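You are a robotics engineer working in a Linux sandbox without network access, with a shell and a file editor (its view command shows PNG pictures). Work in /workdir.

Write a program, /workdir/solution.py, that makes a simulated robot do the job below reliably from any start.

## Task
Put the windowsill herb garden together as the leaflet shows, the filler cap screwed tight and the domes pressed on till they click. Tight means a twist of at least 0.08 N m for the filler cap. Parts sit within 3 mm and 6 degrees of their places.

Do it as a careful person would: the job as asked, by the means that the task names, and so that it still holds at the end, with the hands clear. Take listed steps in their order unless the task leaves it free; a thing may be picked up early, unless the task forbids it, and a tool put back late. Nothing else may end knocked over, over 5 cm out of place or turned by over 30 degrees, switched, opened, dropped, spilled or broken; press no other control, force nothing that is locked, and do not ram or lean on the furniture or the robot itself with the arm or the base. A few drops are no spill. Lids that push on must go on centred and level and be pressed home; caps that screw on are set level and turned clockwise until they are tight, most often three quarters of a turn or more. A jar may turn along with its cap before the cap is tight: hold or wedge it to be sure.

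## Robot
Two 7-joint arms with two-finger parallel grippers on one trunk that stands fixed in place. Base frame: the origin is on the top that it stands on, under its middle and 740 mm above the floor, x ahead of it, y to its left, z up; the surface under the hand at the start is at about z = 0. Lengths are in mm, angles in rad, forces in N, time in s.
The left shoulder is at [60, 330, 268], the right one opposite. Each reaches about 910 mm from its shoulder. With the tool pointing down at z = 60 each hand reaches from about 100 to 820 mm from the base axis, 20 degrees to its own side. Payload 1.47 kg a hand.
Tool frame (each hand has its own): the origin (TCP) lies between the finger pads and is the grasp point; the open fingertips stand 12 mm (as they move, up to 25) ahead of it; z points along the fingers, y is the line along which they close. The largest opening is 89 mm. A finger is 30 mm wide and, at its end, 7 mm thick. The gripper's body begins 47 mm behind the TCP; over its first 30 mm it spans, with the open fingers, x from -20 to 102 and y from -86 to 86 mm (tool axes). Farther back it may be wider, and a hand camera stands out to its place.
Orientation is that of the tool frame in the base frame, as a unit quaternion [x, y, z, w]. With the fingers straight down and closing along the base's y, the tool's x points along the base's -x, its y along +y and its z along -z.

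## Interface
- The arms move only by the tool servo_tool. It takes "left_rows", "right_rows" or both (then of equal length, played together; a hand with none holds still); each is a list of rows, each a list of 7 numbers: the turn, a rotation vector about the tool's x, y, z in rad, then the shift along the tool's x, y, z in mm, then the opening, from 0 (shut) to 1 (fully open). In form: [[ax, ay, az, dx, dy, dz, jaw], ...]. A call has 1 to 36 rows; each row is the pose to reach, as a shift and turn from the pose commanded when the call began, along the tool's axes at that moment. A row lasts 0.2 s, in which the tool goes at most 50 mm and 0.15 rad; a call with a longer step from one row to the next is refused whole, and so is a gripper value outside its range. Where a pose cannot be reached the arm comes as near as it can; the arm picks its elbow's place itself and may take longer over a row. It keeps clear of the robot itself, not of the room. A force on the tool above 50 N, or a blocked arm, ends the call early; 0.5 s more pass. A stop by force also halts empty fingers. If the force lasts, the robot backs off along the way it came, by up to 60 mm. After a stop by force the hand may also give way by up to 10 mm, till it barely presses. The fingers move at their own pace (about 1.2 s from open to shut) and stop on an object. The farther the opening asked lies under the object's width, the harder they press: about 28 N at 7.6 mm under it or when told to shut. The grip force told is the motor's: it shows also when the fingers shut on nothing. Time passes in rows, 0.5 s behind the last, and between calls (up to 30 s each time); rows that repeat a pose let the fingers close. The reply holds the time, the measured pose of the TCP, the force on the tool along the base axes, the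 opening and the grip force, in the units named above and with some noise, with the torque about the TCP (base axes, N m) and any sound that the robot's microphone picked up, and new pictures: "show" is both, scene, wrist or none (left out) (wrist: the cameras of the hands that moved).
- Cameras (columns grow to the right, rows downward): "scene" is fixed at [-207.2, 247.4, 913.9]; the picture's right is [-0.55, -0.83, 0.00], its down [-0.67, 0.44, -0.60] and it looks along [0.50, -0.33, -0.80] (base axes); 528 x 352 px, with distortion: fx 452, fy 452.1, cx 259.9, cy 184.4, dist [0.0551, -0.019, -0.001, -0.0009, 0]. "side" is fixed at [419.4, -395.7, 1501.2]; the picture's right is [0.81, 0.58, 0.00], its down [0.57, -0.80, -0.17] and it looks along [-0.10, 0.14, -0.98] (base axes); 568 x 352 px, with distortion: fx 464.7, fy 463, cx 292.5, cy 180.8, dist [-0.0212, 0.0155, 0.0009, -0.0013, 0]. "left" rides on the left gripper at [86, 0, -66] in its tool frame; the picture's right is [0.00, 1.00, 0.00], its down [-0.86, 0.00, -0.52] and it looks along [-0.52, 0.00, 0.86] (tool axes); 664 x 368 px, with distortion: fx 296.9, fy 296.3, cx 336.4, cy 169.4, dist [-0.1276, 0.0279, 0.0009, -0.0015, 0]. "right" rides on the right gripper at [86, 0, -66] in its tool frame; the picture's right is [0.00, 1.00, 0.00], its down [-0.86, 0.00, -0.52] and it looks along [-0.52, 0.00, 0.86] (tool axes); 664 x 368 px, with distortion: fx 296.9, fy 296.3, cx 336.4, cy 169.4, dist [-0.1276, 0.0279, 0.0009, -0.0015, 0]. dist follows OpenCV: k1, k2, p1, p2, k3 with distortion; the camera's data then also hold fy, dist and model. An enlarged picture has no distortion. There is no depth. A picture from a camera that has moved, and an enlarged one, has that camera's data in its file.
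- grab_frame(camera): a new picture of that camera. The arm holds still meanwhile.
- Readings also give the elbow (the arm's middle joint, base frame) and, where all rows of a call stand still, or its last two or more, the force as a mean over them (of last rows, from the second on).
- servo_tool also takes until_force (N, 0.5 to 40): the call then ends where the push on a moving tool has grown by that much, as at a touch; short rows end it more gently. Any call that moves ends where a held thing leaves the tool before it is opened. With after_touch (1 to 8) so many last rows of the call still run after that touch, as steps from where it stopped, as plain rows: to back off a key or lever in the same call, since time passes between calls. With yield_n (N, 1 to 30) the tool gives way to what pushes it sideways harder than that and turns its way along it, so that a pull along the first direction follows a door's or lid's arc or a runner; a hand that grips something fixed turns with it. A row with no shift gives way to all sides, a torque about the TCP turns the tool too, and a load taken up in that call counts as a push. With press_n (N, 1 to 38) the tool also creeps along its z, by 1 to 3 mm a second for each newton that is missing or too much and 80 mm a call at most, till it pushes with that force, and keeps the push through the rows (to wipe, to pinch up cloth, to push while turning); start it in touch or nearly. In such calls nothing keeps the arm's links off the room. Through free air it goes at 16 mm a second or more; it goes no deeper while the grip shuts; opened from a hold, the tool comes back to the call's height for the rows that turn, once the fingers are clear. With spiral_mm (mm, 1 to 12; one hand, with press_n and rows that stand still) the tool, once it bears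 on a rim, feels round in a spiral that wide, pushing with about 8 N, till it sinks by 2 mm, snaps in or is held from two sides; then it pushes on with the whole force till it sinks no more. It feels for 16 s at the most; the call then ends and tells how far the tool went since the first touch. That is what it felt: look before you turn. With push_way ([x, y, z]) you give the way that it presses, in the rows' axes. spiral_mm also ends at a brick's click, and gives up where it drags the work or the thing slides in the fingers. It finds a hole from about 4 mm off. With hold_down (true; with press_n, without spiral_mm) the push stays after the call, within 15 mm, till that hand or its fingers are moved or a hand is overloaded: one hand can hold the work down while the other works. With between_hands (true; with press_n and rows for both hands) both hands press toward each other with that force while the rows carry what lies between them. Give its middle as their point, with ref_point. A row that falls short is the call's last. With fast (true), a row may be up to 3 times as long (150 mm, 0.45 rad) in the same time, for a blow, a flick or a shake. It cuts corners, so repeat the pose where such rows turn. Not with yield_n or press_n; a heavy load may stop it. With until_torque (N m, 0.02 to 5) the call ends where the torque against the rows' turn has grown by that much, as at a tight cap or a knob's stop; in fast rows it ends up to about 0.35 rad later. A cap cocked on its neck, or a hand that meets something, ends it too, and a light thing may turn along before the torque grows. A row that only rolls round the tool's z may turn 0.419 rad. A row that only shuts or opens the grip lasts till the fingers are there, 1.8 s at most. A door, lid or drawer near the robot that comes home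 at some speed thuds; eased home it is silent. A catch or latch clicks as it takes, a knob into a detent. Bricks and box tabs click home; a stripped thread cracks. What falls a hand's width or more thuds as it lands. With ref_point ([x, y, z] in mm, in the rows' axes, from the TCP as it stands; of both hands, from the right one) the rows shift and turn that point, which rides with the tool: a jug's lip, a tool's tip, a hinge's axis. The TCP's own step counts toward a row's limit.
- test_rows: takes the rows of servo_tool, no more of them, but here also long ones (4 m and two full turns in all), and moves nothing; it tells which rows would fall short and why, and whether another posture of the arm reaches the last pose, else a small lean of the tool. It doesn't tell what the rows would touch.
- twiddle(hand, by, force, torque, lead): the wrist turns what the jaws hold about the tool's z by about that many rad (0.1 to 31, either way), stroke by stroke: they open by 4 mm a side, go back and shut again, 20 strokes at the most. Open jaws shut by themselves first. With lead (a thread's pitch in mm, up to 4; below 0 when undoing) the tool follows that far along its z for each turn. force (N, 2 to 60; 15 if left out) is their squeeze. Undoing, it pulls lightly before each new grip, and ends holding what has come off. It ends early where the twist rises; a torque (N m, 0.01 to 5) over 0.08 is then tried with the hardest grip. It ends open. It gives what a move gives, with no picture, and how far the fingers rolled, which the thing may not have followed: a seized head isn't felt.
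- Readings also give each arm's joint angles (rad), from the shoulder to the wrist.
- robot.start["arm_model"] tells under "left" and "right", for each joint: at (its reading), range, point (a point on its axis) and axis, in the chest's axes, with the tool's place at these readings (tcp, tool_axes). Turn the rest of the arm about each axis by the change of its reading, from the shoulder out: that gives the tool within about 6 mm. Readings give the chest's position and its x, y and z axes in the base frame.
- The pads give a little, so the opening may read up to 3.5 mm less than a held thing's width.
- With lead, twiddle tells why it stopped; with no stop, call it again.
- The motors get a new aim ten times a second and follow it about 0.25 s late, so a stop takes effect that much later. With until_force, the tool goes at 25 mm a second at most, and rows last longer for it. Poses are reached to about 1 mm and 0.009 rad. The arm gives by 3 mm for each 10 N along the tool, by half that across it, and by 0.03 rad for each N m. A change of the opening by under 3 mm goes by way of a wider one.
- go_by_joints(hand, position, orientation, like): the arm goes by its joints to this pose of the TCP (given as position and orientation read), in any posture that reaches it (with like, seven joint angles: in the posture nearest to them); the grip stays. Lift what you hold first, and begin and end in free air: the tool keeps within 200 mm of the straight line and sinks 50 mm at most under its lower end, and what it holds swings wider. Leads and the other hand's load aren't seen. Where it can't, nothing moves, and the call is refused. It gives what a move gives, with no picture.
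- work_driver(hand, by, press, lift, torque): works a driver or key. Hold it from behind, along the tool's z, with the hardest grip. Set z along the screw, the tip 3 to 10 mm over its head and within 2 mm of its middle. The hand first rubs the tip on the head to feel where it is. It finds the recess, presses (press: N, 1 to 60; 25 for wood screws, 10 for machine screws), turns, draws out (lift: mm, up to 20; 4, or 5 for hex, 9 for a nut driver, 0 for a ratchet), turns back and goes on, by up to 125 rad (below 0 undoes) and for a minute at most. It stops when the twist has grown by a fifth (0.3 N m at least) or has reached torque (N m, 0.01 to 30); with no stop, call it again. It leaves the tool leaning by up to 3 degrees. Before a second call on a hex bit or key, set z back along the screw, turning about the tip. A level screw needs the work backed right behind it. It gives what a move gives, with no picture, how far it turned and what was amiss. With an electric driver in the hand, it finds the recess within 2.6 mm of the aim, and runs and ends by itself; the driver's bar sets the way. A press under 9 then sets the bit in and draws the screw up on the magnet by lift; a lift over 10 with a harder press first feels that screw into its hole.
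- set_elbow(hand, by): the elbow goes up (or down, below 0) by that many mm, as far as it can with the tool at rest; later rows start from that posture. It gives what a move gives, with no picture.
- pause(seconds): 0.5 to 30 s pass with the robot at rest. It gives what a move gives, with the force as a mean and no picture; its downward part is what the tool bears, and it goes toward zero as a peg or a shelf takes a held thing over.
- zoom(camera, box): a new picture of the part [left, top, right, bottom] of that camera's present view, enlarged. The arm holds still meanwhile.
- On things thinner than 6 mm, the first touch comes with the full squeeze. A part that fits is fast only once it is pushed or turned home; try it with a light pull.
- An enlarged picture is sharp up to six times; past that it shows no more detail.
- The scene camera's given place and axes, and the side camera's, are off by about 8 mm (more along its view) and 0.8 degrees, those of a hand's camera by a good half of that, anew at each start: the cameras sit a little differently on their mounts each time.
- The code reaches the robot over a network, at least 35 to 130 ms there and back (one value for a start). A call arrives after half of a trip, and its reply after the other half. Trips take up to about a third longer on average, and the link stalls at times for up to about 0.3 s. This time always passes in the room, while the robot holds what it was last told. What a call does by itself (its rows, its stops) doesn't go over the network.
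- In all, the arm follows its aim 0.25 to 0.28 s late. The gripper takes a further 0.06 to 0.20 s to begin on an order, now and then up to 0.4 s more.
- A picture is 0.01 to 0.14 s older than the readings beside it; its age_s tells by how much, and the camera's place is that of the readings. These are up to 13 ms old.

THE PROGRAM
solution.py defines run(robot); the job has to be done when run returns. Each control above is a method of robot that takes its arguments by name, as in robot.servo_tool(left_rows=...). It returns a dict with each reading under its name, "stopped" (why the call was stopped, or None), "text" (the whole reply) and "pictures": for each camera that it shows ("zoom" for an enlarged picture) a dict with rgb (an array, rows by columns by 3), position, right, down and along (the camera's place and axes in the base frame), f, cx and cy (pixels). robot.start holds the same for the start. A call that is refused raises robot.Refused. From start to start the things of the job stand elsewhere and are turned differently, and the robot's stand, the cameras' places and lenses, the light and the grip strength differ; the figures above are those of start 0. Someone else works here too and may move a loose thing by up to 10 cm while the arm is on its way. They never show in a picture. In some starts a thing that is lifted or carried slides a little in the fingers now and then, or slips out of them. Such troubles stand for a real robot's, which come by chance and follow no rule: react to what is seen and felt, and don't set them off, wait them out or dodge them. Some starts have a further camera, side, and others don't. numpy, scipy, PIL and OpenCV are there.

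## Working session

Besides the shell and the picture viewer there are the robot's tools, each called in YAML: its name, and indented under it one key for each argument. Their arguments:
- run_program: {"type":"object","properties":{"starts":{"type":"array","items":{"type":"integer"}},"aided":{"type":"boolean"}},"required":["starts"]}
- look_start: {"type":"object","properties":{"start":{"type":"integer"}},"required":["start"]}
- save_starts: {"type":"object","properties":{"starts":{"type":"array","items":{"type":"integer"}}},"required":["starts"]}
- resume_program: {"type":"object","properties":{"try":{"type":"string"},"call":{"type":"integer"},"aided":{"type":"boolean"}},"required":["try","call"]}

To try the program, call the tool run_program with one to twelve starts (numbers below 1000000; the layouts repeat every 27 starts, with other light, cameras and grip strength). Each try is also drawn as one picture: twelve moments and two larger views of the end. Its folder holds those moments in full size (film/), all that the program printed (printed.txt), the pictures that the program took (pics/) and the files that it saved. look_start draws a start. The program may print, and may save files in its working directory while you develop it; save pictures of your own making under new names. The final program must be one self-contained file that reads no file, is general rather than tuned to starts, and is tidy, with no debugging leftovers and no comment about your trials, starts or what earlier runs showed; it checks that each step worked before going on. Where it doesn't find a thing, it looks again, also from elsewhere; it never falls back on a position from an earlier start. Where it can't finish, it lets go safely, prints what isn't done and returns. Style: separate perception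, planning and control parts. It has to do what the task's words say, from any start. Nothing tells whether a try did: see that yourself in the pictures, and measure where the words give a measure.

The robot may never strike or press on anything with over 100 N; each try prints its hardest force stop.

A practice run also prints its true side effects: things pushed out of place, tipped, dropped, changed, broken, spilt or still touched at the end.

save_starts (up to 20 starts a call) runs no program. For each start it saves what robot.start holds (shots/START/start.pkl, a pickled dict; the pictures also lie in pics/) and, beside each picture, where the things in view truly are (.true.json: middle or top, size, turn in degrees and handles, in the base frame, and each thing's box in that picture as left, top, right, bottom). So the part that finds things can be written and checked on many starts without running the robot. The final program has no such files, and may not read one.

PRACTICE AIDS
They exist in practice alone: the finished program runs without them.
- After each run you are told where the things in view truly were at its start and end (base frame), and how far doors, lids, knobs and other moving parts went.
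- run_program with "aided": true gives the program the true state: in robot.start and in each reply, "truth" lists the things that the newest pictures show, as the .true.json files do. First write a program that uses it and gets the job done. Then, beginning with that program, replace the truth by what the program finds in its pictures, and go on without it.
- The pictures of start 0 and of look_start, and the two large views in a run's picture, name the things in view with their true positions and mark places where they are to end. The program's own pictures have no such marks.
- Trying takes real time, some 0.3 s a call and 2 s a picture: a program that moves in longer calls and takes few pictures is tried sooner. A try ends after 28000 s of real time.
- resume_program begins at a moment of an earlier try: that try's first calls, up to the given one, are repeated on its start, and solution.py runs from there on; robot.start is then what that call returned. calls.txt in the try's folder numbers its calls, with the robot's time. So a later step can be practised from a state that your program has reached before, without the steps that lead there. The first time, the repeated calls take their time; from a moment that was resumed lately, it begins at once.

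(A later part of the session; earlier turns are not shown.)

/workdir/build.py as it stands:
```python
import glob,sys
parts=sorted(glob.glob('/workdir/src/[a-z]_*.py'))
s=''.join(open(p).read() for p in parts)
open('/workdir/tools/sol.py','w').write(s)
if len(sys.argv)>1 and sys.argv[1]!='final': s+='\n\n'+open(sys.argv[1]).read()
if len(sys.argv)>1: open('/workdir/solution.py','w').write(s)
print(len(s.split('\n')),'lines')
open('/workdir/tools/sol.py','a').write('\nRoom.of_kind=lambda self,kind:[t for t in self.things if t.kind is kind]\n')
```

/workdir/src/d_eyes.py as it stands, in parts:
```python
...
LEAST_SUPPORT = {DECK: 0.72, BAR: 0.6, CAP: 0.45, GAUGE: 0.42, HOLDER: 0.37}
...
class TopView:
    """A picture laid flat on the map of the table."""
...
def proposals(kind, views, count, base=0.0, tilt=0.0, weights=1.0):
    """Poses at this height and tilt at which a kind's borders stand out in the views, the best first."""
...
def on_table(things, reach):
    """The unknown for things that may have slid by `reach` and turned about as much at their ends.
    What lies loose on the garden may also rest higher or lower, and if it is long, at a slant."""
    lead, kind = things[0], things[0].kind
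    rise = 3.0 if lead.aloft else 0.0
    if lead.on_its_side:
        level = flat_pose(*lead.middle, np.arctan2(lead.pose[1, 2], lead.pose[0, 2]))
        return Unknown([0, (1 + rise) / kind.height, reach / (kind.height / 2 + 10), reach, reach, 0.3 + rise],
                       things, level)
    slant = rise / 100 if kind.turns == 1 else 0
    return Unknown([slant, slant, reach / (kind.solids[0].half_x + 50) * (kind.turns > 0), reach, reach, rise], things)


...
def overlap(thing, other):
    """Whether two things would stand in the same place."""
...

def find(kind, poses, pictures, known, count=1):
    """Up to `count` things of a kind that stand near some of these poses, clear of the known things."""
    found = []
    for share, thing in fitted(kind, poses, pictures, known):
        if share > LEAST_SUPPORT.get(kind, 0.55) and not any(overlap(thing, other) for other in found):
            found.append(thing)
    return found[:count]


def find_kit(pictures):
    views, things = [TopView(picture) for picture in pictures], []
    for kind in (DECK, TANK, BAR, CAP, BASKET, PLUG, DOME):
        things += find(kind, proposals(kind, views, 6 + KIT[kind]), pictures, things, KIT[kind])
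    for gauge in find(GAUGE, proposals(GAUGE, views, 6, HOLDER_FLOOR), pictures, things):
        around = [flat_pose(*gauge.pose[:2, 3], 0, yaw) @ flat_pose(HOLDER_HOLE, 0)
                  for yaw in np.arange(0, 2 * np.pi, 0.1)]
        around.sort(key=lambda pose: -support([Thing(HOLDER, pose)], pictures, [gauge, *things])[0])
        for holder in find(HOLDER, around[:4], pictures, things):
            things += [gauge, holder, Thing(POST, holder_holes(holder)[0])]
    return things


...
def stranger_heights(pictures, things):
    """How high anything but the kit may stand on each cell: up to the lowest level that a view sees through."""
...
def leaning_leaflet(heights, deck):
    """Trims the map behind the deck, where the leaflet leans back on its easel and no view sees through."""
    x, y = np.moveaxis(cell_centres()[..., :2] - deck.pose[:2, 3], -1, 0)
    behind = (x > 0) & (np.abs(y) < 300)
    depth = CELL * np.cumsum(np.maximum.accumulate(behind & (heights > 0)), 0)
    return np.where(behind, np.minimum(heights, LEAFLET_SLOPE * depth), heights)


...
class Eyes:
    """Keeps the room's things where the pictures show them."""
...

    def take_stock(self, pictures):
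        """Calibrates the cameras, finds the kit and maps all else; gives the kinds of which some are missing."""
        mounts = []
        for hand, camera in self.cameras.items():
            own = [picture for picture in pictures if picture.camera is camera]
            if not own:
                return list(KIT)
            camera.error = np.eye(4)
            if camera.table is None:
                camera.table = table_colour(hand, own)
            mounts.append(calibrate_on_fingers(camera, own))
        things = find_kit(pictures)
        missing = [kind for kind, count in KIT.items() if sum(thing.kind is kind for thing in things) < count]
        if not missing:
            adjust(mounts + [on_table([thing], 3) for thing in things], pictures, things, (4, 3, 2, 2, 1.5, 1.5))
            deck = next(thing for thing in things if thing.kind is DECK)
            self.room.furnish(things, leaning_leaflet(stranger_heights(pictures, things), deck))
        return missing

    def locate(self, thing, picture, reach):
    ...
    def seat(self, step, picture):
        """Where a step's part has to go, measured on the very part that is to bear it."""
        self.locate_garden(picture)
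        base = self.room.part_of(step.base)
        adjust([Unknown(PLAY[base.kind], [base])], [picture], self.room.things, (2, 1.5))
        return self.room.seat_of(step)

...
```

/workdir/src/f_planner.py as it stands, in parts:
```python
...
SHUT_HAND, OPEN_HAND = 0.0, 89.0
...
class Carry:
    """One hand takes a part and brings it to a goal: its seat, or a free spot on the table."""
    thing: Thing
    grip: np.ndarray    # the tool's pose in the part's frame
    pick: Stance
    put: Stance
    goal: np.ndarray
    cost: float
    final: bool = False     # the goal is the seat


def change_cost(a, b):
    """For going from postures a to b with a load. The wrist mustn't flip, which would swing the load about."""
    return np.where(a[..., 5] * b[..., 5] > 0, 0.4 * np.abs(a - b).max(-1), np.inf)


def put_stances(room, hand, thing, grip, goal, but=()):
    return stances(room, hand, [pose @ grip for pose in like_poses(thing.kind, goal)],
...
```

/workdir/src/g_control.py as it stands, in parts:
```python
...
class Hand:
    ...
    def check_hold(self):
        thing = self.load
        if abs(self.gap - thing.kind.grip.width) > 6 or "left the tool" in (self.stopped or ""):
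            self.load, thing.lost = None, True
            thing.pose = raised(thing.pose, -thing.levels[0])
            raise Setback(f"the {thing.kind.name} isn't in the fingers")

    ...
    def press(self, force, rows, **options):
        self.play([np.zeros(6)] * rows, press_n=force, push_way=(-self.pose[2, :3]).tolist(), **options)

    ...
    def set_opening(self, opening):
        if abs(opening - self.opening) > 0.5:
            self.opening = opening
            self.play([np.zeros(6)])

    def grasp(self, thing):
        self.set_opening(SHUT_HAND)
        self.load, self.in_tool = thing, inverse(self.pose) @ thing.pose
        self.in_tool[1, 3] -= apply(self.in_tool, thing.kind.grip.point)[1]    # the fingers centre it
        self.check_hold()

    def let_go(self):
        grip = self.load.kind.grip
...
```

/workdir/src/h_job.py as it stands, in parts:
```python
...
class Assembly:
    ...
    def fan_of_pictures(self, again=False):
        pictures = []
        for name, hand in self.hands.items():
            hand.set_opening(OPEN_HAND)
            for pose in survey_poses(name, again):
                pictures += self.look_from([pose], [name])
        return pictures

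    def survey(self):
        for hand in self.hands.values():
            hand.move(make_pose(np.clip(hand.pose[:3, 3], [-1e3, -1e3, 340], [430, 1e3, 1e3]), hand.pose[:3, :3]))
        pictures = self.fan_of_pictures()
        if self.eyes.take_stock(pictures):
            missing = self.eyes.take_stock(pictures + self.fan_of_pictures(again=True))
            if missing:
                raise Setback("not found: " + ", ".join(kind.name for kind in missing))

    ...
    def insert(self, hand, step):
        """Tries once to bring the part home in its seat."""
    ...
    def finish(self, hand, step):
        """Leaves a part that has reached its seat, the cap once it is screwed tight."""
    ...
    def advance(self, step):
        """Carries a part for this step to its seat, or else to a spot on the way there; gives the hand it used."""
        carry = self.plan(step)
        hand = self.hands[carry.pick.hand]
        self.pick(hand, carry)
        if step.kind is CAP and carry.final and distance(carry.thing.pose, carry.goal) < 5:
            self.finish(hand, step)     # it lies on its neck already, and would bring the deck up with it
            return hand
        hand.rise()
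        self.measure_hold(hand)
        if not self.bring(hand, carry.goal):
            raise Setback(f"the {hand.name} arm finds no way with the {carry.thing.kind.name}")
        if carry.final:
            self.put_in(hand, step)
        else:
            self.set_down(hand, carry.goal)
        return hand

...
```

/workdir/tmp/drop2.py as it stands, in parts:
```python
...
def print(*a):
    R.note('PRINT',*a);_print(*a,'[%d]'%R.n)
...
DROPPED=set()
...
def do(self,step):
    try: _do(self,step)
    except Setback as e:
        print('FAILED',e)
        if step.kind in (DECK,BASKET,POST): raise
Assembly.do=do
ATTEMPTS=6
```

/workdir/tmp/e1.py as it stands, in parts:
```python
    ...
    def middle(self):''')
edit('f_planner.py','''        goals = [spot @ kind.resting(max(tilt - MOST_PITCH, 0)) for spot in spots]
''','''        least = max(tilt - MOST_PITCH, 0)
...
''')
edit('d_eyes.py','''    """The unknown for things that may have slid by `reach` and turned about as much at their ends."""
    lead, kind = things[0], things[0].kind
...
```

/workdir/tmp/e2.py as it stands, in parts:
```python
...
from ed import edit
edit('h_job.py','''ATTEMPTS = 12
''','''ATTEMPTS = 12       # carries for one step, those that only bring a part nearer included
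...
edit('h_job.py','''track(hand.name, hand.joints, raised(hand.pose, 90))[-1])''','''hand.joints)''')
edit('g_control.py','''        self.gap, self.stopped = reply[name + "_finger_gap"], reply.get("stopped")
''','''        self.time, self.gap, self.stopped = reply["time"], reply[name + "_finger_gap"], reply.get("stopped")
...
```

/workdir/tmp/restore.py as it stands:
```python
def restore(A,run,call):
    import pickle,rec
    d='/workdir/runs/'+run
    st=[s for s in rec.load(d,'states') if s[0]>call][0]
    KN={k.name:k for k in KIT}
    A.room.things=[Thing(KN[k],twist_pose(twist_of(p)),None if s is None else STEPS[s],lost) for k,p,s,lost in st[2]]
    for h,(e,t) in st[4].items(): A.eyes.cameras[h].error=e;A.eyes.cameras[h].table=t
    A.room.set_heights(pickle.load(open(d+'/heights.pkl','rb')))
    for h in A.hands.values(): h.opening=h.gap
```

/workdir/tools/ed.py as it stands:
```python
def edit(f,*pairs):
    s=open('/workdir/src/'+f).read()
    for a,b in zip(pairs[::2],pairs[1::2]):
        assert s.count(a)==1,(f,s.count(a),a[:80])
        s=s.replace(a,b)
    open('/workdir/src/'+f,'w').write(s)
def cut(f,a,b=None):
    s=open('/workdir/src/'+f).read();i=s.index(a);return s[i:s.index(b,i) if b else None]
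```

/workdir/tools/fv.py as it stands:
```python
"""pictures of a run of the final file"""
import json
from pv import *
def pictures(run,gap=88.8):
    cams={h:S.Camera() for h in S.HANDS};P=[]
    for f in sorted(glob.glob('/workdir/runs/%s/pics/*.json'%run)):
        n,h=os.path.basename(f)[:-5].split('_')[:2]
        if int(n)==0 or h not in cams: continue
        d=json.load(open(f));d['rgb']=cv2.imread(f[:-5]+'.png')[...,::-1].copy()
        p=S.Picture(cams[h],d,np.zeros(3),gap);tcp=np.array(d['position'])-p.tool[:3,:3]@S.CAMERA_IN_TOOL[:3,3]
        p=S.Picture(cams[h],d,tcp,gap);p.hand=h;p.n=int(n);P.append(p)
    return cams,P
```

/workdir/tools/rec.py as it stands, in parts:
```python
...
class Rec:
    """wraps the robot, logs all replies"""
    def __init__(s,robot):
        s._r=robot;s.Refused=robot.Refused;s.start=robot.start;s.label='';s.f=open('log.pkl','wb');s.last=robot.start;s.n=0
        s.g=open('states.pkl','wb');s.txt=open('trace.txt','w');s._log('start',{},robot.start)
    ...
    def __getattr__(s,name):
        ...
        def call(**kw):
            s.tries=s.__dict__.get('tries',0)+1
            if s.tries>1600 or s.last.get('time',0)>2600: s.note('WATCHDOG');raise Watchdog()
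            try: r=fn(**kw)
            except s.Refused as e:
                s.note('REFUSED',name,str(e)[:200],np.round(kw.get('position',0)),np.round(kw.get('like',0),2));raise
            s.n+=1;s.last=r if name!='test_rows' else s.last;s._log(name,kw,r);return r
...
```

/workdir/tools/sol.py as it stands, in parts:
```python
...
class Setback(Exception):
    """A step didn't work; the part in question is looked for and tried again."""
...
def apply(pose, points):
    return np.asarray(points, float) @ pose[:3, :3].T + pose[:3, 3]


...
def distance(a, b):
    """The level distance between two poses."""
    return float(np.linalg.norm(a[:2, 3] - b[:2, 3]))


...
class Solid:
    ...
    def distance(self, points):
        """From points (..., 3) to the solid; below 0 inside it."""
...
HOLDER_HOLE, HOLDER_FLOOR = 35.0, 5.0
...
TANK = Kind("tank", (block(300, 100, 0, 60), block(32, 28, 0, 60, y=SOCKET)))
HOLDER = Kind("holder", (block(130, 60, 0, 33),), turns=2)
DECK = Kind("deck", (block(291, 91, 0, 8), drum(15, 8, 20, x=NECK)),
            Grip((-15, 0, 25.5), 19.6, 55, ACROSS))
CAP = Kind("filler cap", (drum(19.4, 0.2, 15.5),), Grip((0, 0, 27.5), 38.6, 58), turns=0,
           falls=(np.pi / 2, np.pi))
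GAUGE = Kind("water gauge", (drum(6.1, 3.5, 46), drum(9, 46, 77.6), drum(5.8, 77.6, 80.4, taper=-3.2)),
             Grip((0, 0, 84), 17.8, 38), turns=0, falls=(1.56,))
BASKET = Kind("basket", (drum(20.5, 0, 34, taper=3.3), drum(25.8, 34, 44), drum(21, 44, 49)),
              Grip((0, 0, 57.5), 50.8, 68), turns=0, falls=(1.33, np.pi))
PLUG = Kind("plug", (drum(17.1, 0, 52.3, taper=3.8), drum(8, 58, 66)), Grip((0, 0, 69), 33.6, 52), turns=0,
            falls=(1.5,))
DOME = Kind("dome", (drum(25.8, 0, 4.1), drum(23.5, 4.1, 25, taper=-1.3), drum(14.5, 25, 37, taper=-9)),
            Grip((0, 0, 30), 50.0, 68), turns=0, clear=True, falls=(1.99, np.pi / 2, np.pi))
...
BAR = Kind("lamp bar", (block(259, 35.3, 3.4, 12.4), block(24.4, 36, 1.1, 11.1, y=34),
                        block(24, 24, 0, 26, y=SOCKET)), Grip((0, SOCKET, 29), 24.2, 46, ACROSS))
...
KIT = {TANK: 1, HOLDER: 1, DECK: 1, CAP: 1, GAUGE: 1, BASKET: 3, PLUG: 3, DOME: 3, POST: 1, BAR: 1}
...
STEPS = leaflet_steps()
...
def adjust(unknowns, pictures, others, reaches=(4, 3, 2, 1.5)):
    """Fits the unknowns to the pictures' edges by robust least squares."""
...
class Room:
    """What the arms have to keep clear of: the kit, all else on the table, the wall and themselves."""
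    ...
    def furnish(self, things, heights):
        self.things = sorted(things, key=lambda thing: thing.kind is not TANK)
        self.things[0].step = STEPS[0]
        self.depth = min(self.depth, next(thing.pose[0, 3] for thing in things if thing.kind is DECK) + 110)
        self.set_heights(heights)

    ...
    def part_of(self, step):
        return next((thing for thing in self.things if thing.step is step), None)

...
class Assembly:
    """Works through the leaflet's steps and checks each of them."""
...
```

View /workdir/tmp/a.png

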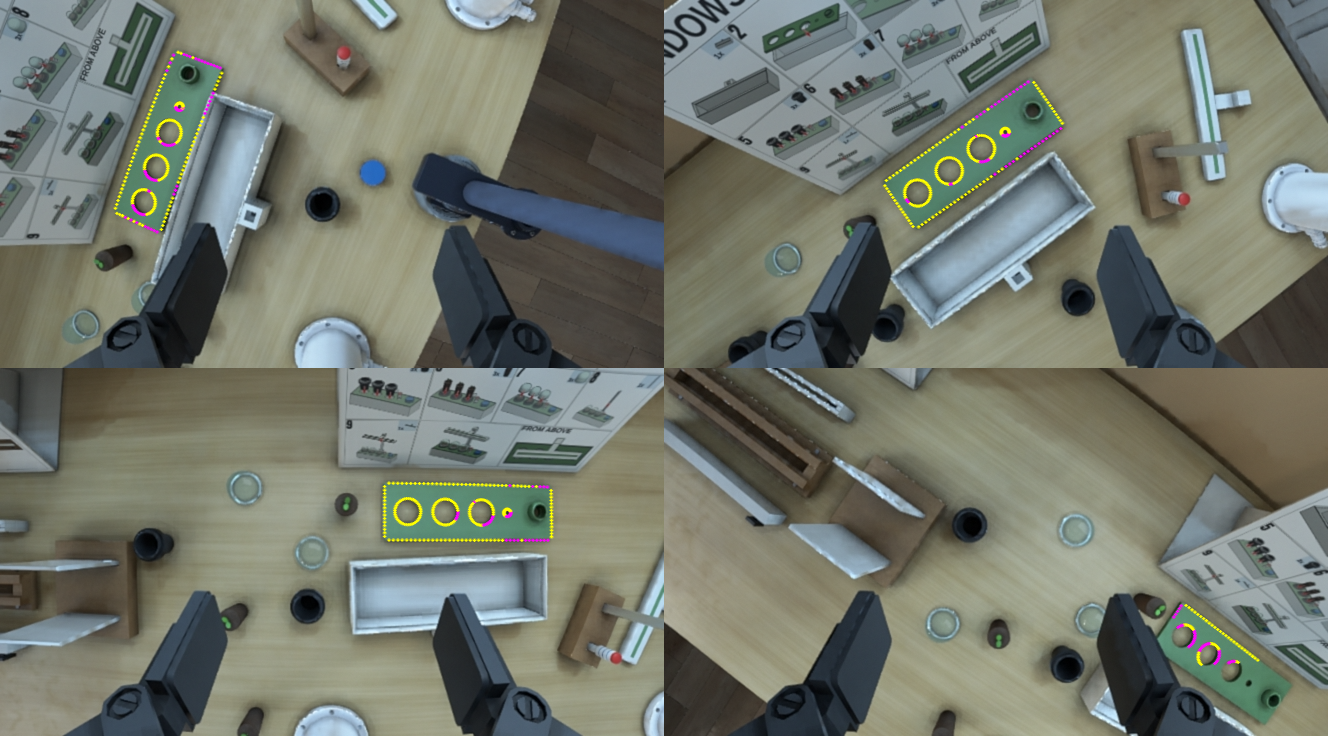

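```bash
cd /workdir; cat > tmp/e3.py <<'E'
import sys;sys.path.insert(0,'tools')
from ed import edit
edit('d_eyes.py','''def find(kind, poses, pictures, known, count=1):
    """Up to `count` things of a kind that stand near some of these poses, clear of the known things."""
    found = []
    for share, thing in fitted(kind, poses, pictures, known):
        if share > LEAST_SUPPORT.get(kind, 0.55) and not any(overlap(thing, other) for other in found):
            found.append(thing)
    return found[:count]


def find_kit(pictures):
    views, things = [TopView(picture) for picture in pictures], []
    for kind in (DECK, TANK, BAR, CAP, BASKET, PLUG, DOME):
        things += find(kind, proposals(kind, views, 6 + KIT[kind]), pictures, things, KIT[kind])
    for gauge in find(GAUGE, proposals(GAUGE, views, 6, HOLDER_FLOOR), pictures, things):
''','''def find(kind, poses, pictures, known, strictness):
    """The kit's things of a kind that stand near some of these poses, clear of the known things."""
    found = []
    for share, thing in fitted(kind, poses, pictures, known):
        if share > strictness * LEAST_SUPPORT.get(kind, 0.55) and not any(overlap(thing, other) for other in found):
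            found.append(thing)
    return found[:KIT[kind]]


def find_kit(pictures, strictness):
    views, things = [TopView(picture) for picture in pictures], []
    for kind in (DECK, TANK, BAR, CAP, BASKET, PLUG, DOME):
        things += find(kind, proposals(kind, views, 6 + KIT[kind]), pictures, things, strictness)
    for gauge in find(GAUGE, proposals(GAUGE, views, 6, HOLDER_FLOOR), pictures, things, strictness):
''','''find(HOLDER, around[:4], pictures, things):''','''find(HOLDER, around[:4], pictures, things, strictness):''',
'''    def take_stock(self, pictures):
        """Calibrates the cameras, finds the kit and maps all else; gives the kinds of which some are missing."""
''','''    def take_stock(self, pictures, last_resort=False):
        """Calibrates the cameras, finds the kit and maps all else; gives the kinds of which some are missing.
        What is found refines the calibration, which helps to find the rest."""
''','''        things = find_kit(pictures)
        missing = [kind for kind, count in KIT.items() if sum(thing.kind is kind for thing in things) < count]
        if not missing:
            adjust(mounts + [on_table([thing], 3) for thing in things], pictures, things, (4, 3, 2, 2, 1.5, 1.5))
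            deck = next(thing for thing in things if thing.kind is DECK)
            self.room.furnish(things, leaning_leaflet(stranger_heights(pictures, things), deck))
        return missing
''','''        for strictness in (1.0, 1.0, 0.85, 0.7) if last_resort else (1.0, 1.0):
            things = find_kit(pictures, strictness)
            adjust(mounts + [on_table([thing], 3) for thing in things], pictures, things, (4, 3, 2, 2, 1.5, 1.5))
            missing = [kind for kind, count in KIT.items() if sum(thing.kind is kind for thing in things) < count]
            if not missing:
                deck = next(thing for thing in things if thing.kind is DECK)
                self.room.furnish(things, leaning_leaflet(stranger_heights(pictures, things), deck))
                break
        return missing
''')
edit('h_job.py','''self.eyes.take_stock(pictures + self.fan_of_pictures(again=True))''','''self.eyes.take_stock(pictures + self.fan_of_pictures(again=True), last_resort=True)''')
E
python3 tmp/e3.py; python3 build.py; cat > tmp/w3.py <<'E'
import sys,time;sys.path.insert(0,'tools')
from fv import *
log=[];ft=S.fitted
def fitted(kind,poses,pictures,known):
    r=ft(kind,poses,pictures,known);keep=[]
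    for sh,t in r:
        if not any(S.overlap(t,o[1]) for o in keep): keep.append((sh,t))
    n=S.KIT[kind];log.append('%s %.2f/%.2f'%(kind.name.split()[-1][:4],keep[n-1][0] if len(keep)>=n else 0,keep[n][0] if len(keep)>n else 0));return r
S.fitted=fitted
for run in sys.argv[1:]:
    cams,P=pictures(run);E=S.Eyes(S.Room());E.cameras=cams;log.clear();t=time.time()
    m=E.take_stock(P[:12]);print(run,[k.name for k in m],'%.0fs'%(time.time()-t))
    for i in range(0,len(log),9): print('    ',' '.join(log[i:i+9]))
E
(python3 tmp/w3.py 023_start55 023_start2{0,1,2,3,4} > tmp/o1.txt &  python3 tmp/w3.py 023_start2{5,6} 023_start5{4,6,7,8} > tmp/o2.txt; wait); cat tmp/o1.txt tmp/o2.txt
```

```text
2144 lines
023_start55 [] 62s
     deck 0.63/0.00 tank 0.62/0.22 bar 0.68/0.30 cap 0.58/0.12 bask 0.66/0.28 plug 0.63/0.25 dome 0.72/0.30 gaug 0.51/0.23 hold 0.45/0.00
     deck 0.93/0.00 tank 0.91/0.23 bar 0.86/0.35 cap 0.90/0.11 bask 0.83/0.33 plug 0.93/0.30 dome 0.94/0.16 gaug 0.69/0.22 hold 0.58/0.00
023_start20 [] 36s
     deck 0.77/0.00 tank 0.70/0.09 bar 0.80/0.00 cap 0.61/0.10 bask 0.75/0.29 plug 0.79/0.27 dome 0.65/0.14 gaug 0.46/0.23 hold 0.49/0.00
023_start21 [] 33s
     deck 0.94/0.00 tank 0.81/0.19 bar 0.80/0.33 cap 0.77/0.11 bask 0.85/0.30 plug 0.78/0.17 dome 0.95/0.20 gaug 0.63/0.25 hold 0.83/0.00
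023_start22 [] 56s
     deck 0.66/0.00 tank 0.52/0.16 bar 0.79/0.26 cap 0.73/0.12 bask 0.54/0.27 plug 0.59/0.23 dome 0.59/0.18 gaug 0.47/0.27 hold 0.47/0.00
     deck 0.94/0.00 tank 0.83/0.16 bar 0.86/0.30 cap 0.76/0.13 bask 0.72/0.29 plug 0.93/0.25 dome 0.93/0.14 gaug 0.67/0.26 hold 0.61/0.00
023_start23 [] 54s
     deck 0.81/0.00 tank 0.79/0.16 bar 0.90/0.32 cap 0.70/0.00 bask 0.73/0.30 plug 0.79/0.25 dome 0.76/0.17 gaug 0.41/0.26 deck 0.92/0.00
     tank 0.92/0.20 bar 0.89/0.32 cap 0.81/0.00 bask 0.78/0.30 plug 0.92/0.27 dome 0.91/0.21 gaug 0.52/0.23 hold 0.48/0.00
023_start24 [] 30s
     deck 0.87/0.00 tank 0.82/0.26 bar 0.88/0.32 cap 0.71/0.12 bask 0.76/0.34 plug 0.79/0.27 dome 0.81/0.17 gaug 0.50/0.29 hold 0.49/0.00
023_start25 [] 36s
     deck 0.82/0.00 tank 0.76/0.16 bar 0.78/0.31 cap 0.80/0.12 bask 0.63/0.30 plug 0.66/0.24 dome 0.72/0.17 gaug 0.50/0.26 hold 0.46/0.00
023_start26 [] 34s
     deck 0.85/0.00 tank 0.88/0.16 bar 0.85/0.31 cap 0.68/0.19 bask 0.70/0.30 plug 0.65/0.27 dome 0.85/0.26 gaug 0.58/0.00 hold 0.56/0.00
023_start54 [] 34s
     deck 0.88/0.00 tank 0.91/0.22 bar 0.83/0.00 cap 0.70/0.11 bask 0.77/0.24 plug 0.89/0.28 dome 0.70/0.13 gaug 0.54/0.28 hold 0.72/0.00
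023_start56 [] 31s
     deck 0.96/0.00 tank 0.82/0.18 bar 0.81/0.00 cap 0.66/0.13 bask 0.86/0.28 plug 0.96/0.29 dome 0.91/0.17 gaug 0.55/0.16 hold 0.74/0.00
023_start57 [] 32s
     deck 0.91/0.00 tank 0.80/0.17 bar 0.83/0.00 cap 0.76/0.11 bask 0.84/0.33 plug 0.88/0.39 dome 0.89/0.19 gaug 0.68/0.25 hold 0.54/0.00
023_start58 [] 35s
     deck 0.91/0.00 tank 0.81/0.25 bar 0.92/0.12 cap 0.74/0.08 bask 0.77/0.29 plug 0.89/0.29 dome 0.81/0.17 gaug 0.64/0.24 hold 0.56/0.00
```

```bash
cd /workdir; sed -i "s/if s.tries>1600 or s.last.get('time',0)>2600:/if s.tries>1600 or s.last.get('time',0)>2600 or time.time()-s.t0>840:/; s/s._r=robot;/s._r=robot;s.t0=time.time();/" tools/rec.py; echo "PATIENCE=2500" >> tmp/drop2.py; sed -i 's/ATTEMPTS=6/ATTEMPTS=5/' tmp/drop2.py; python3 build.py tmp/drop2.py
```

```text
2224 lines
```

run_program:
  starts: [24,54]
  aided: true

```text
start 24: the program ran to its end; ended at 568 s after 400 calls; force stops 0; side effects: hg basket0 is still touched; picture: runs/024_start24/film.png
truly, at the start (base frame, mm): garden tank middle [304.0, -201.0, 30.0], turned -90.0 degrees; garden deck middle [441.0, -211.0, 10.0], turned -91.0 degrees; plant basket middle [217.0, 34.0, 25.0], turned 5.0 degrees; seedling plug middle [229.0, 146.0, 33.0], turned -128.0 degrees; plant basket middle [60.0, 135.0, 25.0], turned -95.0 degrees; seedling plug middle [337.0, 41.0, 33.0], turned 85.0 degrees; plant basket middle [306.0, 123.0, 25.0], turned -26.0 degrees; seedling plug middle [441.0, 319.0, 33.0], turned -19.0 degrees; water gauge middle [350.0, -437.0, 46.0], turned -86.0 degrees; lamp post middle [420.0, -433.0, 90.0], turned -86.0 degrees; lamp bar middle [431.0, -606.0, 13.0], turned 141.0 degrees; filler cap middle [125.0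, -190.0, 8.0], turned 16.0 degrees; dome middle [195.0, 237.0, 18.0], turned -116.0 degrees; dome middle [382.0, 126.0, 18.0], turned 179.0 degrees; dome middle [488.0, 130.0, 18.0], turned -161.0 degrees; garden leaflet middle [616.0, -170.0, 133.0], turned -89.0 degrees
truly, at the end (base frame, mm): garden tank middle [304.0, -201.0, 30.0], turned -90.0 degrees; garden deck middle [290.0, -202.0, 62.0], turned -90.0 degrees; plant basket middle [292.0, -94.0, 161.0], turned 172.0 degrees; seedling plug middle [229.0, 146.0, 33.0], turned -128.0 degrees; plant basket middle [291.0, -157.0, 51.0], turned -126.0 degrees; seedling plug middle [337.0, 41.0, 33.0], turned 85.0 degrees; plant basket middle [291.0, -217.0, 51.0], turned -90.0 degrees; seedling plug middle [441.0, 319.0, 33.0], turned -19.0 degrees; water gauge middle [290.0, -264.0, 55.0], turned -47.0 degrees; lamp post middle [420.0, -433.0, 90.0], turned -86.0 degrees; lamp bar middle [431.0, -606.0, 13.0], turned 141.0 degrees; filler cap middle [290.0, -317.0, 68.0], turned 140.0 degrees; dome middle [195.0, 237.0, 18.0], turned -116.0 degrees; dome middle [382.0, 126.0, 18.0], turned 179.0 degrees; dome middle [488.0, 130.0, 18.0], turned -161.0 degrees; garden leaflet middle [616.0, -170.0, 133.0], turned -89.0 degrees
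DROP deck h74 [([0.0, 1.0, 4.0], 5)] [54]
Setback: dropped. [54]
DROP filler cap h76 [([-0.0, -0.0, 5.0], 0)] [122]
Setback: dropped. [122]
DROP water gauge h97 [([-0.0, 1.0, 1.0], 0)] [195]
Setback: dropped. [195]
DROP basket h85 [([0.0, 0.0, 1.0], 0)] [261]
Setback: dropped. [261]
CRASH n_reach
    first_short = re.search(r"\d+", self._objection(poses))
                                    ~~~~~~~~~~~~~~~^^^^^^^
  File "solution.py", line 1694, in _objection
    reply = self.robot.test_rows(**{self.name + "_rows": rows}) if rows else {}
            ~~~~~~~~~~~~~~~~~~~~^^^^^^^^^^^^^^^^^^^^^^^^^^^^^^^
  File "/workdir/tools/rec.py", line 26, in call
    if s.tries>1600 or s.last.get('time',0)>2600 or time.time()-s.t0>840: s.note('WATCHDOG');raise Watchdog()
                                                                                             ^^^^^^^^^^^^^^^^
rec.Watchdog
 [399]

start 54: the program ran to its end; ended at 558 s after 346 calls; force stops 0; side effects: hg basket0 is still touched; picture: runs/024_start54/film.png
truly, at the start (base frame, mm): garden tank middle [307.0, -192.0, 30.0], turned 96.0 degrees; garden deck middle [450.0, -230.0, 10.0], turned -91.0 degrees; plant basket middle [337.0, 69.0, 25.0], turned -50.0 degrees; seedling plug middle [249.0, 40.0, 33.0], turned 153.0 degrees; plant basket middle [474.0, -32.0, 25.0], turned 167.0 degrees; seedling plug middle [183.0, -137.0, 33.0], turned -45.0 degrees; plant basket middle [170.0, -2.0, 25.0], turned -63.0 degrees; seedling plug middle [261.0, 219.0, 33.0], turned 7.0 degrees; water gauge middle [284.0, -465.0, 46.0], turned -102.0 degrees; lamp post middle [352.0, -480.0, 90.0], turned -102.0 degrees; lamp bar middle [323.0, -657.0, 13.0], turned 163.0 degrees; filler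 cap middle [472.0, -486.0, 8.0], turned 115.0 degrees; dome middle [550.0, 74.0, 18.0], turned -12.0 degrees; dome middle [109.0, 94.0, 18.0], turned -134.0 degrees; dome middle [332.0, 238.0, 18.0], turned -48.0 degrees; post holder middle [318.0, -473.0, 17.0], turned -102.0 degrees
truly, at the end (base frame, mm): garden tank middle [298.0, -195.0, 30.0], turned 96.0 degrees; garden deck middle [312.0, -193.0, 62.0], turned 96.0 degrees; plant basket middle [400.0, 42.0, 56.0], turned -126.0 degrees; seedling plug middle [249.0, 40.0, 33.0], turned 153.0 degrees; plant basket middle [309.0, -178.0, 51.0], turned 135.0 degrees; seedling plug middle [183.0, -137.0, 33.0], turned -45.0 degrees; plant basket middle [317.0, -238.0, 51.0], turned -102.0 degrees; seedling plug middle [261.0, 219.0, 33.0], turned 7.0 degrees; water gauge middle [306.0, -131.0, 55.0], turned -6.0 degrees; lamp post middle [352.0, -480.0, 90.0], turned -102.0 degrees; lamp bar middle [323.0, -657.0, 13.0], turned 163.0 degrees; filler cap middle [300.0, -78.0, 68.0], turned 7.0 degrees; dome middle [550.0, 74.0, 18.0], turned -12.0 degrees; dome middle [109.0, 94.0, 18.0], turned -134.0 degrees; dome middle [332.0, 238.0, 18.0], turned -48.0 degrees; door panel middle [362.0, 380.0, 72.0], turned -90.0 degrees
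DROP deck h85 [([2.0, -5.0, 4.0], 2)] [52]
Setback: dropped. [52]
DROP filler cap h87 [([-0.0, -0.0, 5.0], 0)] [109]
Setback: dropped. [109]
DROP water gauge h104 [([-1.0, 0.0, 1.0], 0)] [172]
Setback: dropped. [172]
DROP basket h61 [([-1.0, -1.0, 1.0], 0)] [234]
Setback: dropped. [234]
CRASH ervo_tool", **{self.name + "_rows": rows}, show="none", **options)
    ~~~~~~~~~^^^^^^^^^^^^^^^^^^^^^^^^^^^^^^^^^^^^^^^^^^^^^^^^^^^^^^^^^^^^^^^^^^^^^
  File "solution.py", line 1661, in call
    return self.read(getattr(self.robot, control)(**arguments))
                     ~~~~~~~~~~~~~~~~~~~~~~~~~~~~^^^^^^^^^^^^^
  File "/workdir/tools/rec.py", line 26, in call
    if s.tries>1600 or s.last.get('time',0)>2600 or time.time()-s.t0>840: s.note('WATCHDOG');raise Watchdog()
                                                                                             ^^^^^^^^^^^^^^^^
rec.Watchdog
 [346]
```

```bash
cd /workdir; grep -n -A1 "== pick plug" runs/020_start38/trace.txt | cut -c1-80; grep -n PRINT runs/020_start38/trace.txt | cut -c1-100; cat tmp/drop2.py tmp/restore.py > tmp/x2.py; cat >> tmp/x2.py <<'E'
DROPPED|={5,7,8,11}
def run(robot):
    global R,A
    R=Rec(robot);A=Assembly(R);restore(A,'020_start38',CALL)
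    try:
        for step in STEPS[1:]:
            if not A.room.part_of(step): A.do(step)
    except (Exception,Watchdog) as e: print('CRASH',traceback.format_exc()[-200:])
E
```

```text
510:== pick plug
511-399 servo l 655.1 [289.5, -71.6, 193.8] F [0.6, 0.3, -0.1] T [0.02, 0.04, 0.
--
551:== pick plug
552-430 servo l 690.3 [289.5, -194.8, 205.8] F [-0.3, 0.3, 0.1] T [-0.01, -0.01,
--
596:== pick plug
597-465 servo r 726.7 [99.9, -749.4, 377.7] F [-0.6, 0.1, -0.4] T [0.0, 0.01, 0.
46:PRINT Setback: the deck isn't where it was.
132:PRINT Setback: the right arm finds no way to the filler cap.
349:PRINT Setback: the basket isn't in the fingers.
838:PRINT The herb garden is put together.
```

```bash
cd /workdir; sed -i 's/CALL/465/; s/DROPPED|={5,7,8,11}/DROPPED|={12}/' tmp/x2.py; python3 build.py tmp/x2.py
```

```text
2241 lines
```

resume_program:
  try: "020_start38"
  call: 465
  aided: true

```text
start 38: the program ran to its end; ended at 1270 s after 355 calls; force stops 2, the hardest at 58 N; side effects: none; picture: runs/025_start38/film.png
truly, at the start (base frame, mm): garden tank middle [304.0, -180.0, 30.0], turned -90.0 degrees; garden deck middle [443.0, -142.0, 10.0], turned -85.0 degrees; plant basket middle [178.0, -195.0, 25.0], turned -6.0 degrees; seedling plug middle [48.0, 136.0, 33.0], turned -83.0 degrees; plant basket middle [246.0, 64.0, 25.0], turned -151.0 degrees; seedling plug middle [63.0, -106.0, 33.0], turned -12.0 degrees; plant basket middle [178.0, 278.0, 25.0], turned 18.0 degrees; seedling plug middle [130.0, -62.0, 33.0], turned 112.0 degrees; water gauge middle [396.0, -405.0, 46.0], turned -105.0 degrees; lamp post middle [464.0, -423.0, 90.0], turned -105.0 degrees; lamp bar middle [207.0, -516.0, 13.0],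 turned 11.0 degrees; filler cap middle [173.0, -280.0, 8.0], turned 56.0 degrees; dome middle [338.0, 290.0, 18.0], turned 137.0 degrees; dome middle [427.0, 51.0, 18.0], turned -88.0 degrees; dome middle [435.0, 131.0, 18.0], turned 93.0 degrees; garden leaflet middle [619.0, -134.0, 133.0], turned -91.0 degrees
truly, at the end (base frame, mm): garden tank middle [304.0, -181.0, 30.0], turned -90.0 degrees; garden deck middle [290.0, -180.0, 62.0], turned -90.0 degrees; plant basket middle [101.0, -134.0, 25.0], turned 169.0 degrees; seedling plug middle [291.0, -71.0, 62.0], turned -110.0 degrees; plant basket middle [333.0, 33.0, 25.0], turned -107.0 degrees; seedling plug middle [21.0, -86.0, 16.0], turned 48.0 degrees; plant basket middle [291.0, -71.0, 51.0], turned -17.0 degrees; seedling plug middle [334.0, 32.0, 36.0], turned -160.0 degrees; water gauge middle [507.0, -238.0, 9.0], turned -9.0 degrees; lamp post middle [463.0, -423.0, 90.0], turned -105.0 degrees; lamp bar middle [207.0, -516.0, 13.0], turned 11.0 degrees; filler cap middle [290.0, -295.0, 68.0], turned 161.0 degrees; dome middle [338.0, 290.0, 18.0], turned 137.0 degrees; dome middle [411.0, 33.0, 18.0], turned -90.0 degrees; dome middle [284.0, 62.0, 18.0], turned 112.0 degrees; garden leaflet middle [619.0, -134.0, 133.0], turned -91.0 degrees
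DROP plug h103 [([1.0, -0.0, 0.0], 0)] [27]
Setback: dropped. [27]
Setback: the plug isn't in the fingers. [48]
Setback: no plug can be brought to its seat. [55]
Setback: no plug can be brought to its seat. [55]
Setback: no plug can be brought to its seat. [55]
FAILED the plug couldn't be put in [55]
DROP dome h28 [([0.0, -1.0, -1.0], 0)] [79]
Setback: dropped. [79]
Setback: the tank isn't where it was. [105]
Setback: the left arm doesn't reach the place for the dome. [111]
Setback: the tank isn't where it was. [173]
Setback: the tank isn't where it was. [242]
Setback: the tank isn't where it was. [314]
FAILED the dome couldn't be put in [314]
CRASH ('time',0)>2600 or time.time()-s.t0>840: s.note('WATCHDOG');raise Watchdog()
                                                                                             ^^^^^^^^^^^^^^^^
rec.Watchdog
 [355]
```

```bash
cd /workdir; awk '/^2[5-9] |^3[0-9] |^4[0-9] |^5[0-5] |^7[6-9] |^8[0-9] |^9[0-9] |^10[0-6] /{p=1} /^5[6-9] |^10[7-9] /{p=0} p' runs/025_start38/trace.txt | grep -v -E "go_by|test |pic " | cut -c1-175 | head -70
```

```text
25 pause r 755.7 [289.9, -71.1, 201.8] F [-0.1, 0.1, -0.9] T [-0.02, -0.01, 0.01] gap 38.4  {'seconds': 1} 
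26 servo r 757.3 [289.9, -71.1, 201.7] F [0.5, 0.4, 0.2] T [-0.04, -0.03, -0.02] gap 0.3 rows1 [0.0, 0.0, 0.0, 0.0, 0.0, 0.0, 0.0]  
PRINT DROP plug h103 [([1.0, -0.0, 0.0], 0)]
PRINT Setback: dropped.
28 servo r 758.4 [289.4, -71.3, 207.3] F [0.3, -0.8, -0.3] T [0.0, -0.04, 0.0] gap 0.3 rows2 [0.0, -0.0, 0.0, -0.02, 0.02, -6.0, 0.0]  
29 servo r 759.4 [289.4, -71.3, 208.4] F [0.7, -0.9, -0.1] T [-0.01, -0.02, 0.0] gap 0.3 rows2 [0.0, -0.0, 0.0, 0.2, 0.5, -0.4, 0.0]  
== search_for plug
30 servo l 760.9 [99.9, 749.5, 377.7] F [0.4, 0.4, -0.3] T [-0.03, 0.01, 0.02] gap 89.0 rows1 [0.0, 0.0, 0.0, 0.0, 0.0, 0.0, 1.0]  
31 servo r 762.9 [289.3, -71.3, 208.2] F [0.0, -0.2, 0.7] T [-0.02, 0.01, 0.0] gap 88.8 rows1 [0.0, 0.0, 0.0, 0.0, 0.0, 0.0, 1.0]  
   > again lost=False plug 1.00/56 err [-0.3 -0.5 -3.9] tilt 0.0/0 BIG
== pick plug
36 servo r 772.9 [250.1, -170.9, 338.0] F [-0.1, 0.7, -1.4] T [0.0, 0.02, -0.01] gap 51.9 rows1 [0.0, 0.0, 0.0, 0.0, 0.0, 0.0, 0.58]  
   > locate plug 0.44/25 err [-0.3 -0.5 -3.9] tilt 0.0/0 BIG
40 servo r 775.8 [291.2, -76.7, 126.1] F [0.4, 0.1, 0.0] T [-0.02, -0.01, 0.0] gap 51.9 rows3 [-0.0, 0.0, -0.0, 0.14, -0.07, 78.71, 0.58]  
   > locate plug 0.32/19 err [-0.3 -0.5 -3.9] tilt 0.0/0 BIG
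42 servo r 776.8 [292.0, -72.2, 120.1] F [-0.8, -0.1, 0.7] T [-0.04, 0.0, -0.03] gap 51.9 rows2 [0.0, 0.0, -0.0, 3.25, 0.5, 6.7, 0.58]  
43 servo r 777.8 [292.0, -72.4, 118.9] F [0.2, 0.8, 0.7] T [0.0, -0.01, -0.02] gap 51.9 rows2 [0.0, -0.0, 0.01, -1.27, -0.29, 0.71, 0.58]  
44 servo r 778.8 [291.3, -74.0, 118.5] F [0.4, 0.2, -0.8] T [-0.04, -0.01, 0.0] gap 51.9 rows2 [-0.0, 0.0, -0.0, -1.07, -0.27, -0.49, 0.58]  
45 servo r 779.7 [291.2, -74.0, 119.6] F [0.5, -0.1, 0.2] T [0.01, 0.03, 0.01] gap 51.9 rows2 [0.0, 0.0, -0.0, 0.53, 0.42, -0.89, 0.58]  
46 servo r 781.7 [292.3, -70.6, 94.4] F [0.0, 0.1, 0.2] T [0.03, 0.0, 0.02] gap 51.9 rows7 [-0.0, -0.01, -0.0, 0.32, 0.59, 25.52, 0.58] {'until_force': 5} 
47 servo r 782.7 [292.0, -73.9, 94.2] F [0.2, -0.3, 0.6] T [0.02, -0.03, 0.02] gap 51.9 rows2 [-0.0, 0.0, -0.0, -2.87, -0.56, 0.32, 0.58] {'until_force': 5} 
48 servo r 784.5 [291.8, -73.6, 94.3] F [-0.5, 0.1, 0.6] T [0.0, 0.02, 0.0] gap 43.6 rows1 [0.0, 0.0, 0.0, 0.0, 0.0, 0.0, 0.0]  
PRINT Setback: the plug isn't in the fingers.
49 servo r 785.9 [291.9, -74.9, 128.6] F [-0.7, -0.2, 0.0] T [0.0, -0.02, 0.05] gap 43.6 rows4 [0.0, 0.0, -0.0, 0.0, 0.0, -35.0, 0.0]  
50 servo r 787.1 [294.0, -75.7, 203.2] F [-0.4, 0.5, -0.2] T [0.02, 0.0, 0.0] gap 43.6 rows3 [0.0, 0.0, -0.0, 1.3, -0.1, -75.5, 0.0]  
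== search_for plug
51 servo r 788.6 [294.0, -75.7, 203.0] F [0.1, 0.3, -1.0] T [-0.02, -0.02, 0.03] gap 88.4 rows1 [0.0, 0.0, 0.0, 0.0, 0.0, 0.0, 1.0]  ['heard: thud']
   > again lost=False plug 0.99/81 err [-0.5 -0.9 -0.3] tilt 86.1/86
PRINT Setback: no plug can be brought to its seat.
PRINT Setback: no plug can be brought to its seat.
PRINT Setback: no plug can be brought to its seat.
PRINT FAILED the plug couldn't be put in
== pick dome
76 servo l 823.9 [291.1, -194.3, 130.3] F [-0.8, 0.3, 0.5] T [0.02, 0.0, 0.02] gap 54.8 rows1 [0.0, 0.0, 0.0, 0.0, 0.0, 0.0, 0.62]  
77 pause r 825.5 [101.5, -749.3, 378.3] F [-0.2, -0.6, -0.3] T [0.01, -0.01, 0.0] gap 88.4  {'seconds': 1} 
78 servo l 827.1 [290.9, -194.5, 130.8] F [-0.9, 0.0, 1.8] T [-0.01, -0.01, -0.02] gap 0.0 rows1 [0.0, 0.0, 0.0, 0.0, 0.0, 0.0, 0.0]  ['heard: snap']
PRINT DROP dome h28 [([0.0, -1.0, -1.0], 0)]
PRINT Setback: dropped.
80 servo l 828.2 [292.3, -195.8, 137.8] F [0.8, -0.2, 0.8] T [-0.02, 0.03, 0.0] gap 0.0 rows4 [-0.0, -0.0, -0.0, 0.1, -0.0, -35.0, 0.0]  ['stopped in row 3 (left hand): the he
81 servo l 830.2 [291.6, -197.4, 210.5] F [-0.1, 0.0, 0.5] T [0.01, 0.0, -0.03] gap 0.0 rows3 [-0.0, -0.0, -0.0, -0.99, 1.3, -71.41, 0.0]  
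== search_for dome
82 servo l 832.3 [291.7, -197.4, 210.3] F [0.2, 0.0, -0.3] T [-0.01, 0.01, 0.0] gap 88.4 rows1 [0.0, 0.0, 0.0, 0.0, 0.0, 0.0, 1.0]  
   > again lost=False dome 0.99/192 err [ 0.2 -0.5  0.9] tilt 0.0/0
== pick dome
87 servo l 844.4 [266.5, -219.4, 337.4] F [0.0, 0.3, 0.3] T [0.0, -0.05, -0.01] gap 67.5 rows1 [0.0, 0.0, 0.0, 0.0, 0.0, 0.0, 0.76]  
   > locate dome 0.98/96 err [-0.  -0.9  1.5] tilt 0.0/0
91 servo l 847.3 [288.6, -196.6, 137.1] F [-0.1, 0.7, -0.6] T [0.02, 0.01, 0.01] gap 67.5 rows3 [-0.0, 0.0, -0.0, 0.7, 0.71, 70.55, 0.76]  
   > locate dome 0.95/84 err [ 0.  -0.8  1. ] tilt 0.0/0
93 servo l 848.4 [292.4, -196.2, 133.1] F [0.3, -0.1, -0.1] T [-0.01, -0.01, 0.01] gap 67.5 rows2 [-0.0, 0.0, -0.0, -0.8, -2.43, 4.66, 0.76]  
94 servo l 849.4 [291.0, -195.1, 133.4] F [0.0, 0.0, -1.0] T [-0.01, 0.01, -0.04] gap 67.5 rows2 [-0.0, 0.0, 0.0, -0.39, 1.36, 0.65, 0.76]  
95 servo l 850.4 [290.7, -195.3, 133.3] F [-1.1, 0.1, 1.4] T [-0.04, 0.01, 0.01] gap 67.5 rows2 [0.01, -0.0, -0.0, 0.71, -0.05, 0.96, 0.76]  
96 servo l 851.3 [292.2, -195.6, 133.0] F [-0.3, 0.1, -0.1] T [0.02, -0.01, 0.0] gap 67.5 rows2 [-0.0, 0.0, -0.0, 0.52, -0.34, 0.86, 0.76]  
97 servo l 853.5 [290.2, -196.1, 99.1] F [0.2, -0.7, -0.5] T [0.01, 0.02, 0.01] gap 67.5 rows8 [-0.0, 0.0, 0.0, 0.21, 1.26, 32.54, 0.76] {'until_force': 5} 
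98 servo l 854.5 [291.6, -195.8, 100.8] F [0.0, 0.3, -0.5] T [-0.03, 0.01, 0.0] gap 67.5 rows2 [-0.0, 0.0, 0.0, -0.28, -0.84, -1.35, 0.76] {'until_force': 5} 
99 servo l 856.4 [291.1, -196.0, 101.0] F [0.1, 0.0, 0.2] T [-0.02, -0.04, -0.01] gap 50.8 rows1 [0.0, 0.0, 0.0, 0.0, 0.0, 0.0, 0.0]  
100 servo l 857.7 [291.7, -194.3, 135.4] F [0.5, -0.5, -0.2] T [-0.01, 0.01, 0.0] gap 50.8 rows4 [0.0, 0.0, 0.0, -0.1, 0.3, -35.0, 0.0]  
101 servo l 858.9 [288.4, -198.2, 209.7] F [0.1, 0.1, -0.4] T [-0.03, 0.0, -0.01] gap 50.8 rows3 [0.0, 0.0, 0.0, 1.39, 1.32, -74.1, 0.0]  
   > held d[ 0.2  0.1 -0.6] p-0.1 dome 0.47/88 err [ 0.3 -0.2  1.2] tilt 0.2/0
== put_in dome
   > held d[ 0.1  0.  -0.2] p0.0 dome 0.49/88 err [ 0.3 -1.   1.4] tilt 0.2/0
   > base g0.29 basket 0.00/54 err [  -0.1   -0.5 -108.1] tilt 0.0/0 BIG
PRINT Setback: the tank isn't where it was.
```

```bash
cd /workdir; cat > tmp/e4.py <<'E'
import sys;sys.path.insert(0,'tools')
from ed import edit
edit('d_eyes.py','''    rise = 3.0 if lead.aloft else 0.0
''','''    rise = 3.0 if lead.aloft and (kind is not PLUG or lead.fallen) else 0.0     # a plug's top tells no height
''')
edit('g_control.py','''    def grasp(self, thing):
        self.set_opening(SHUT_HAND)
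''','''    def grasp(self, thing):
        self.set_opening(SHUT_HAND)
        if abs(self.gap - thing.kind.grip.width) > 6:
            thing.lost = True
            self.set_opening(thing.kind.grip.opening)   # whatever they have caught instead stays where it is
            raise Setback(f"the fingers don't shut on the {thing.kind.name}")
''','''    # the fingers centre it
        self.check_hold()
''','''    # the fingers centre it
''')
edit('f_planner.py','''    final: bool = False     # the goal is the seat
''','''    final: bool = False     # the goal is the seat

    @property
    def in_place(self):
        """The part has fallen into its seat. It may have caught there, and would bring up what is under it."""
        point = self.thing.kind.grip.point
        off = apply(self.thing.pose, point) - apply(self.goal, point)
        return self.final and self.thing.kind is not DECK and np.linalg.norm(off[:2]) < 4 and off[2] < 10
''')
edit('h_job.py','''        if step.kind is CAP and carry.final and distance(carry.thing.pose, carry.goal) < 5:
            self.finish(hand, step)     # it lies on its neck already, and would bring the deck up with it
            return hand
''','''        if carry.in_place:
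            if step.kind is not CAP:
                hand.press(10, 8)
            self.finish(hand, step)
            return hand
''')
E
python3 tmp/e4.py; sed -i 's/s.t0>840/s.t0>480/' tools/rec.py; python3 build.py tmp/x2.py
```

```text
2253 lines
```

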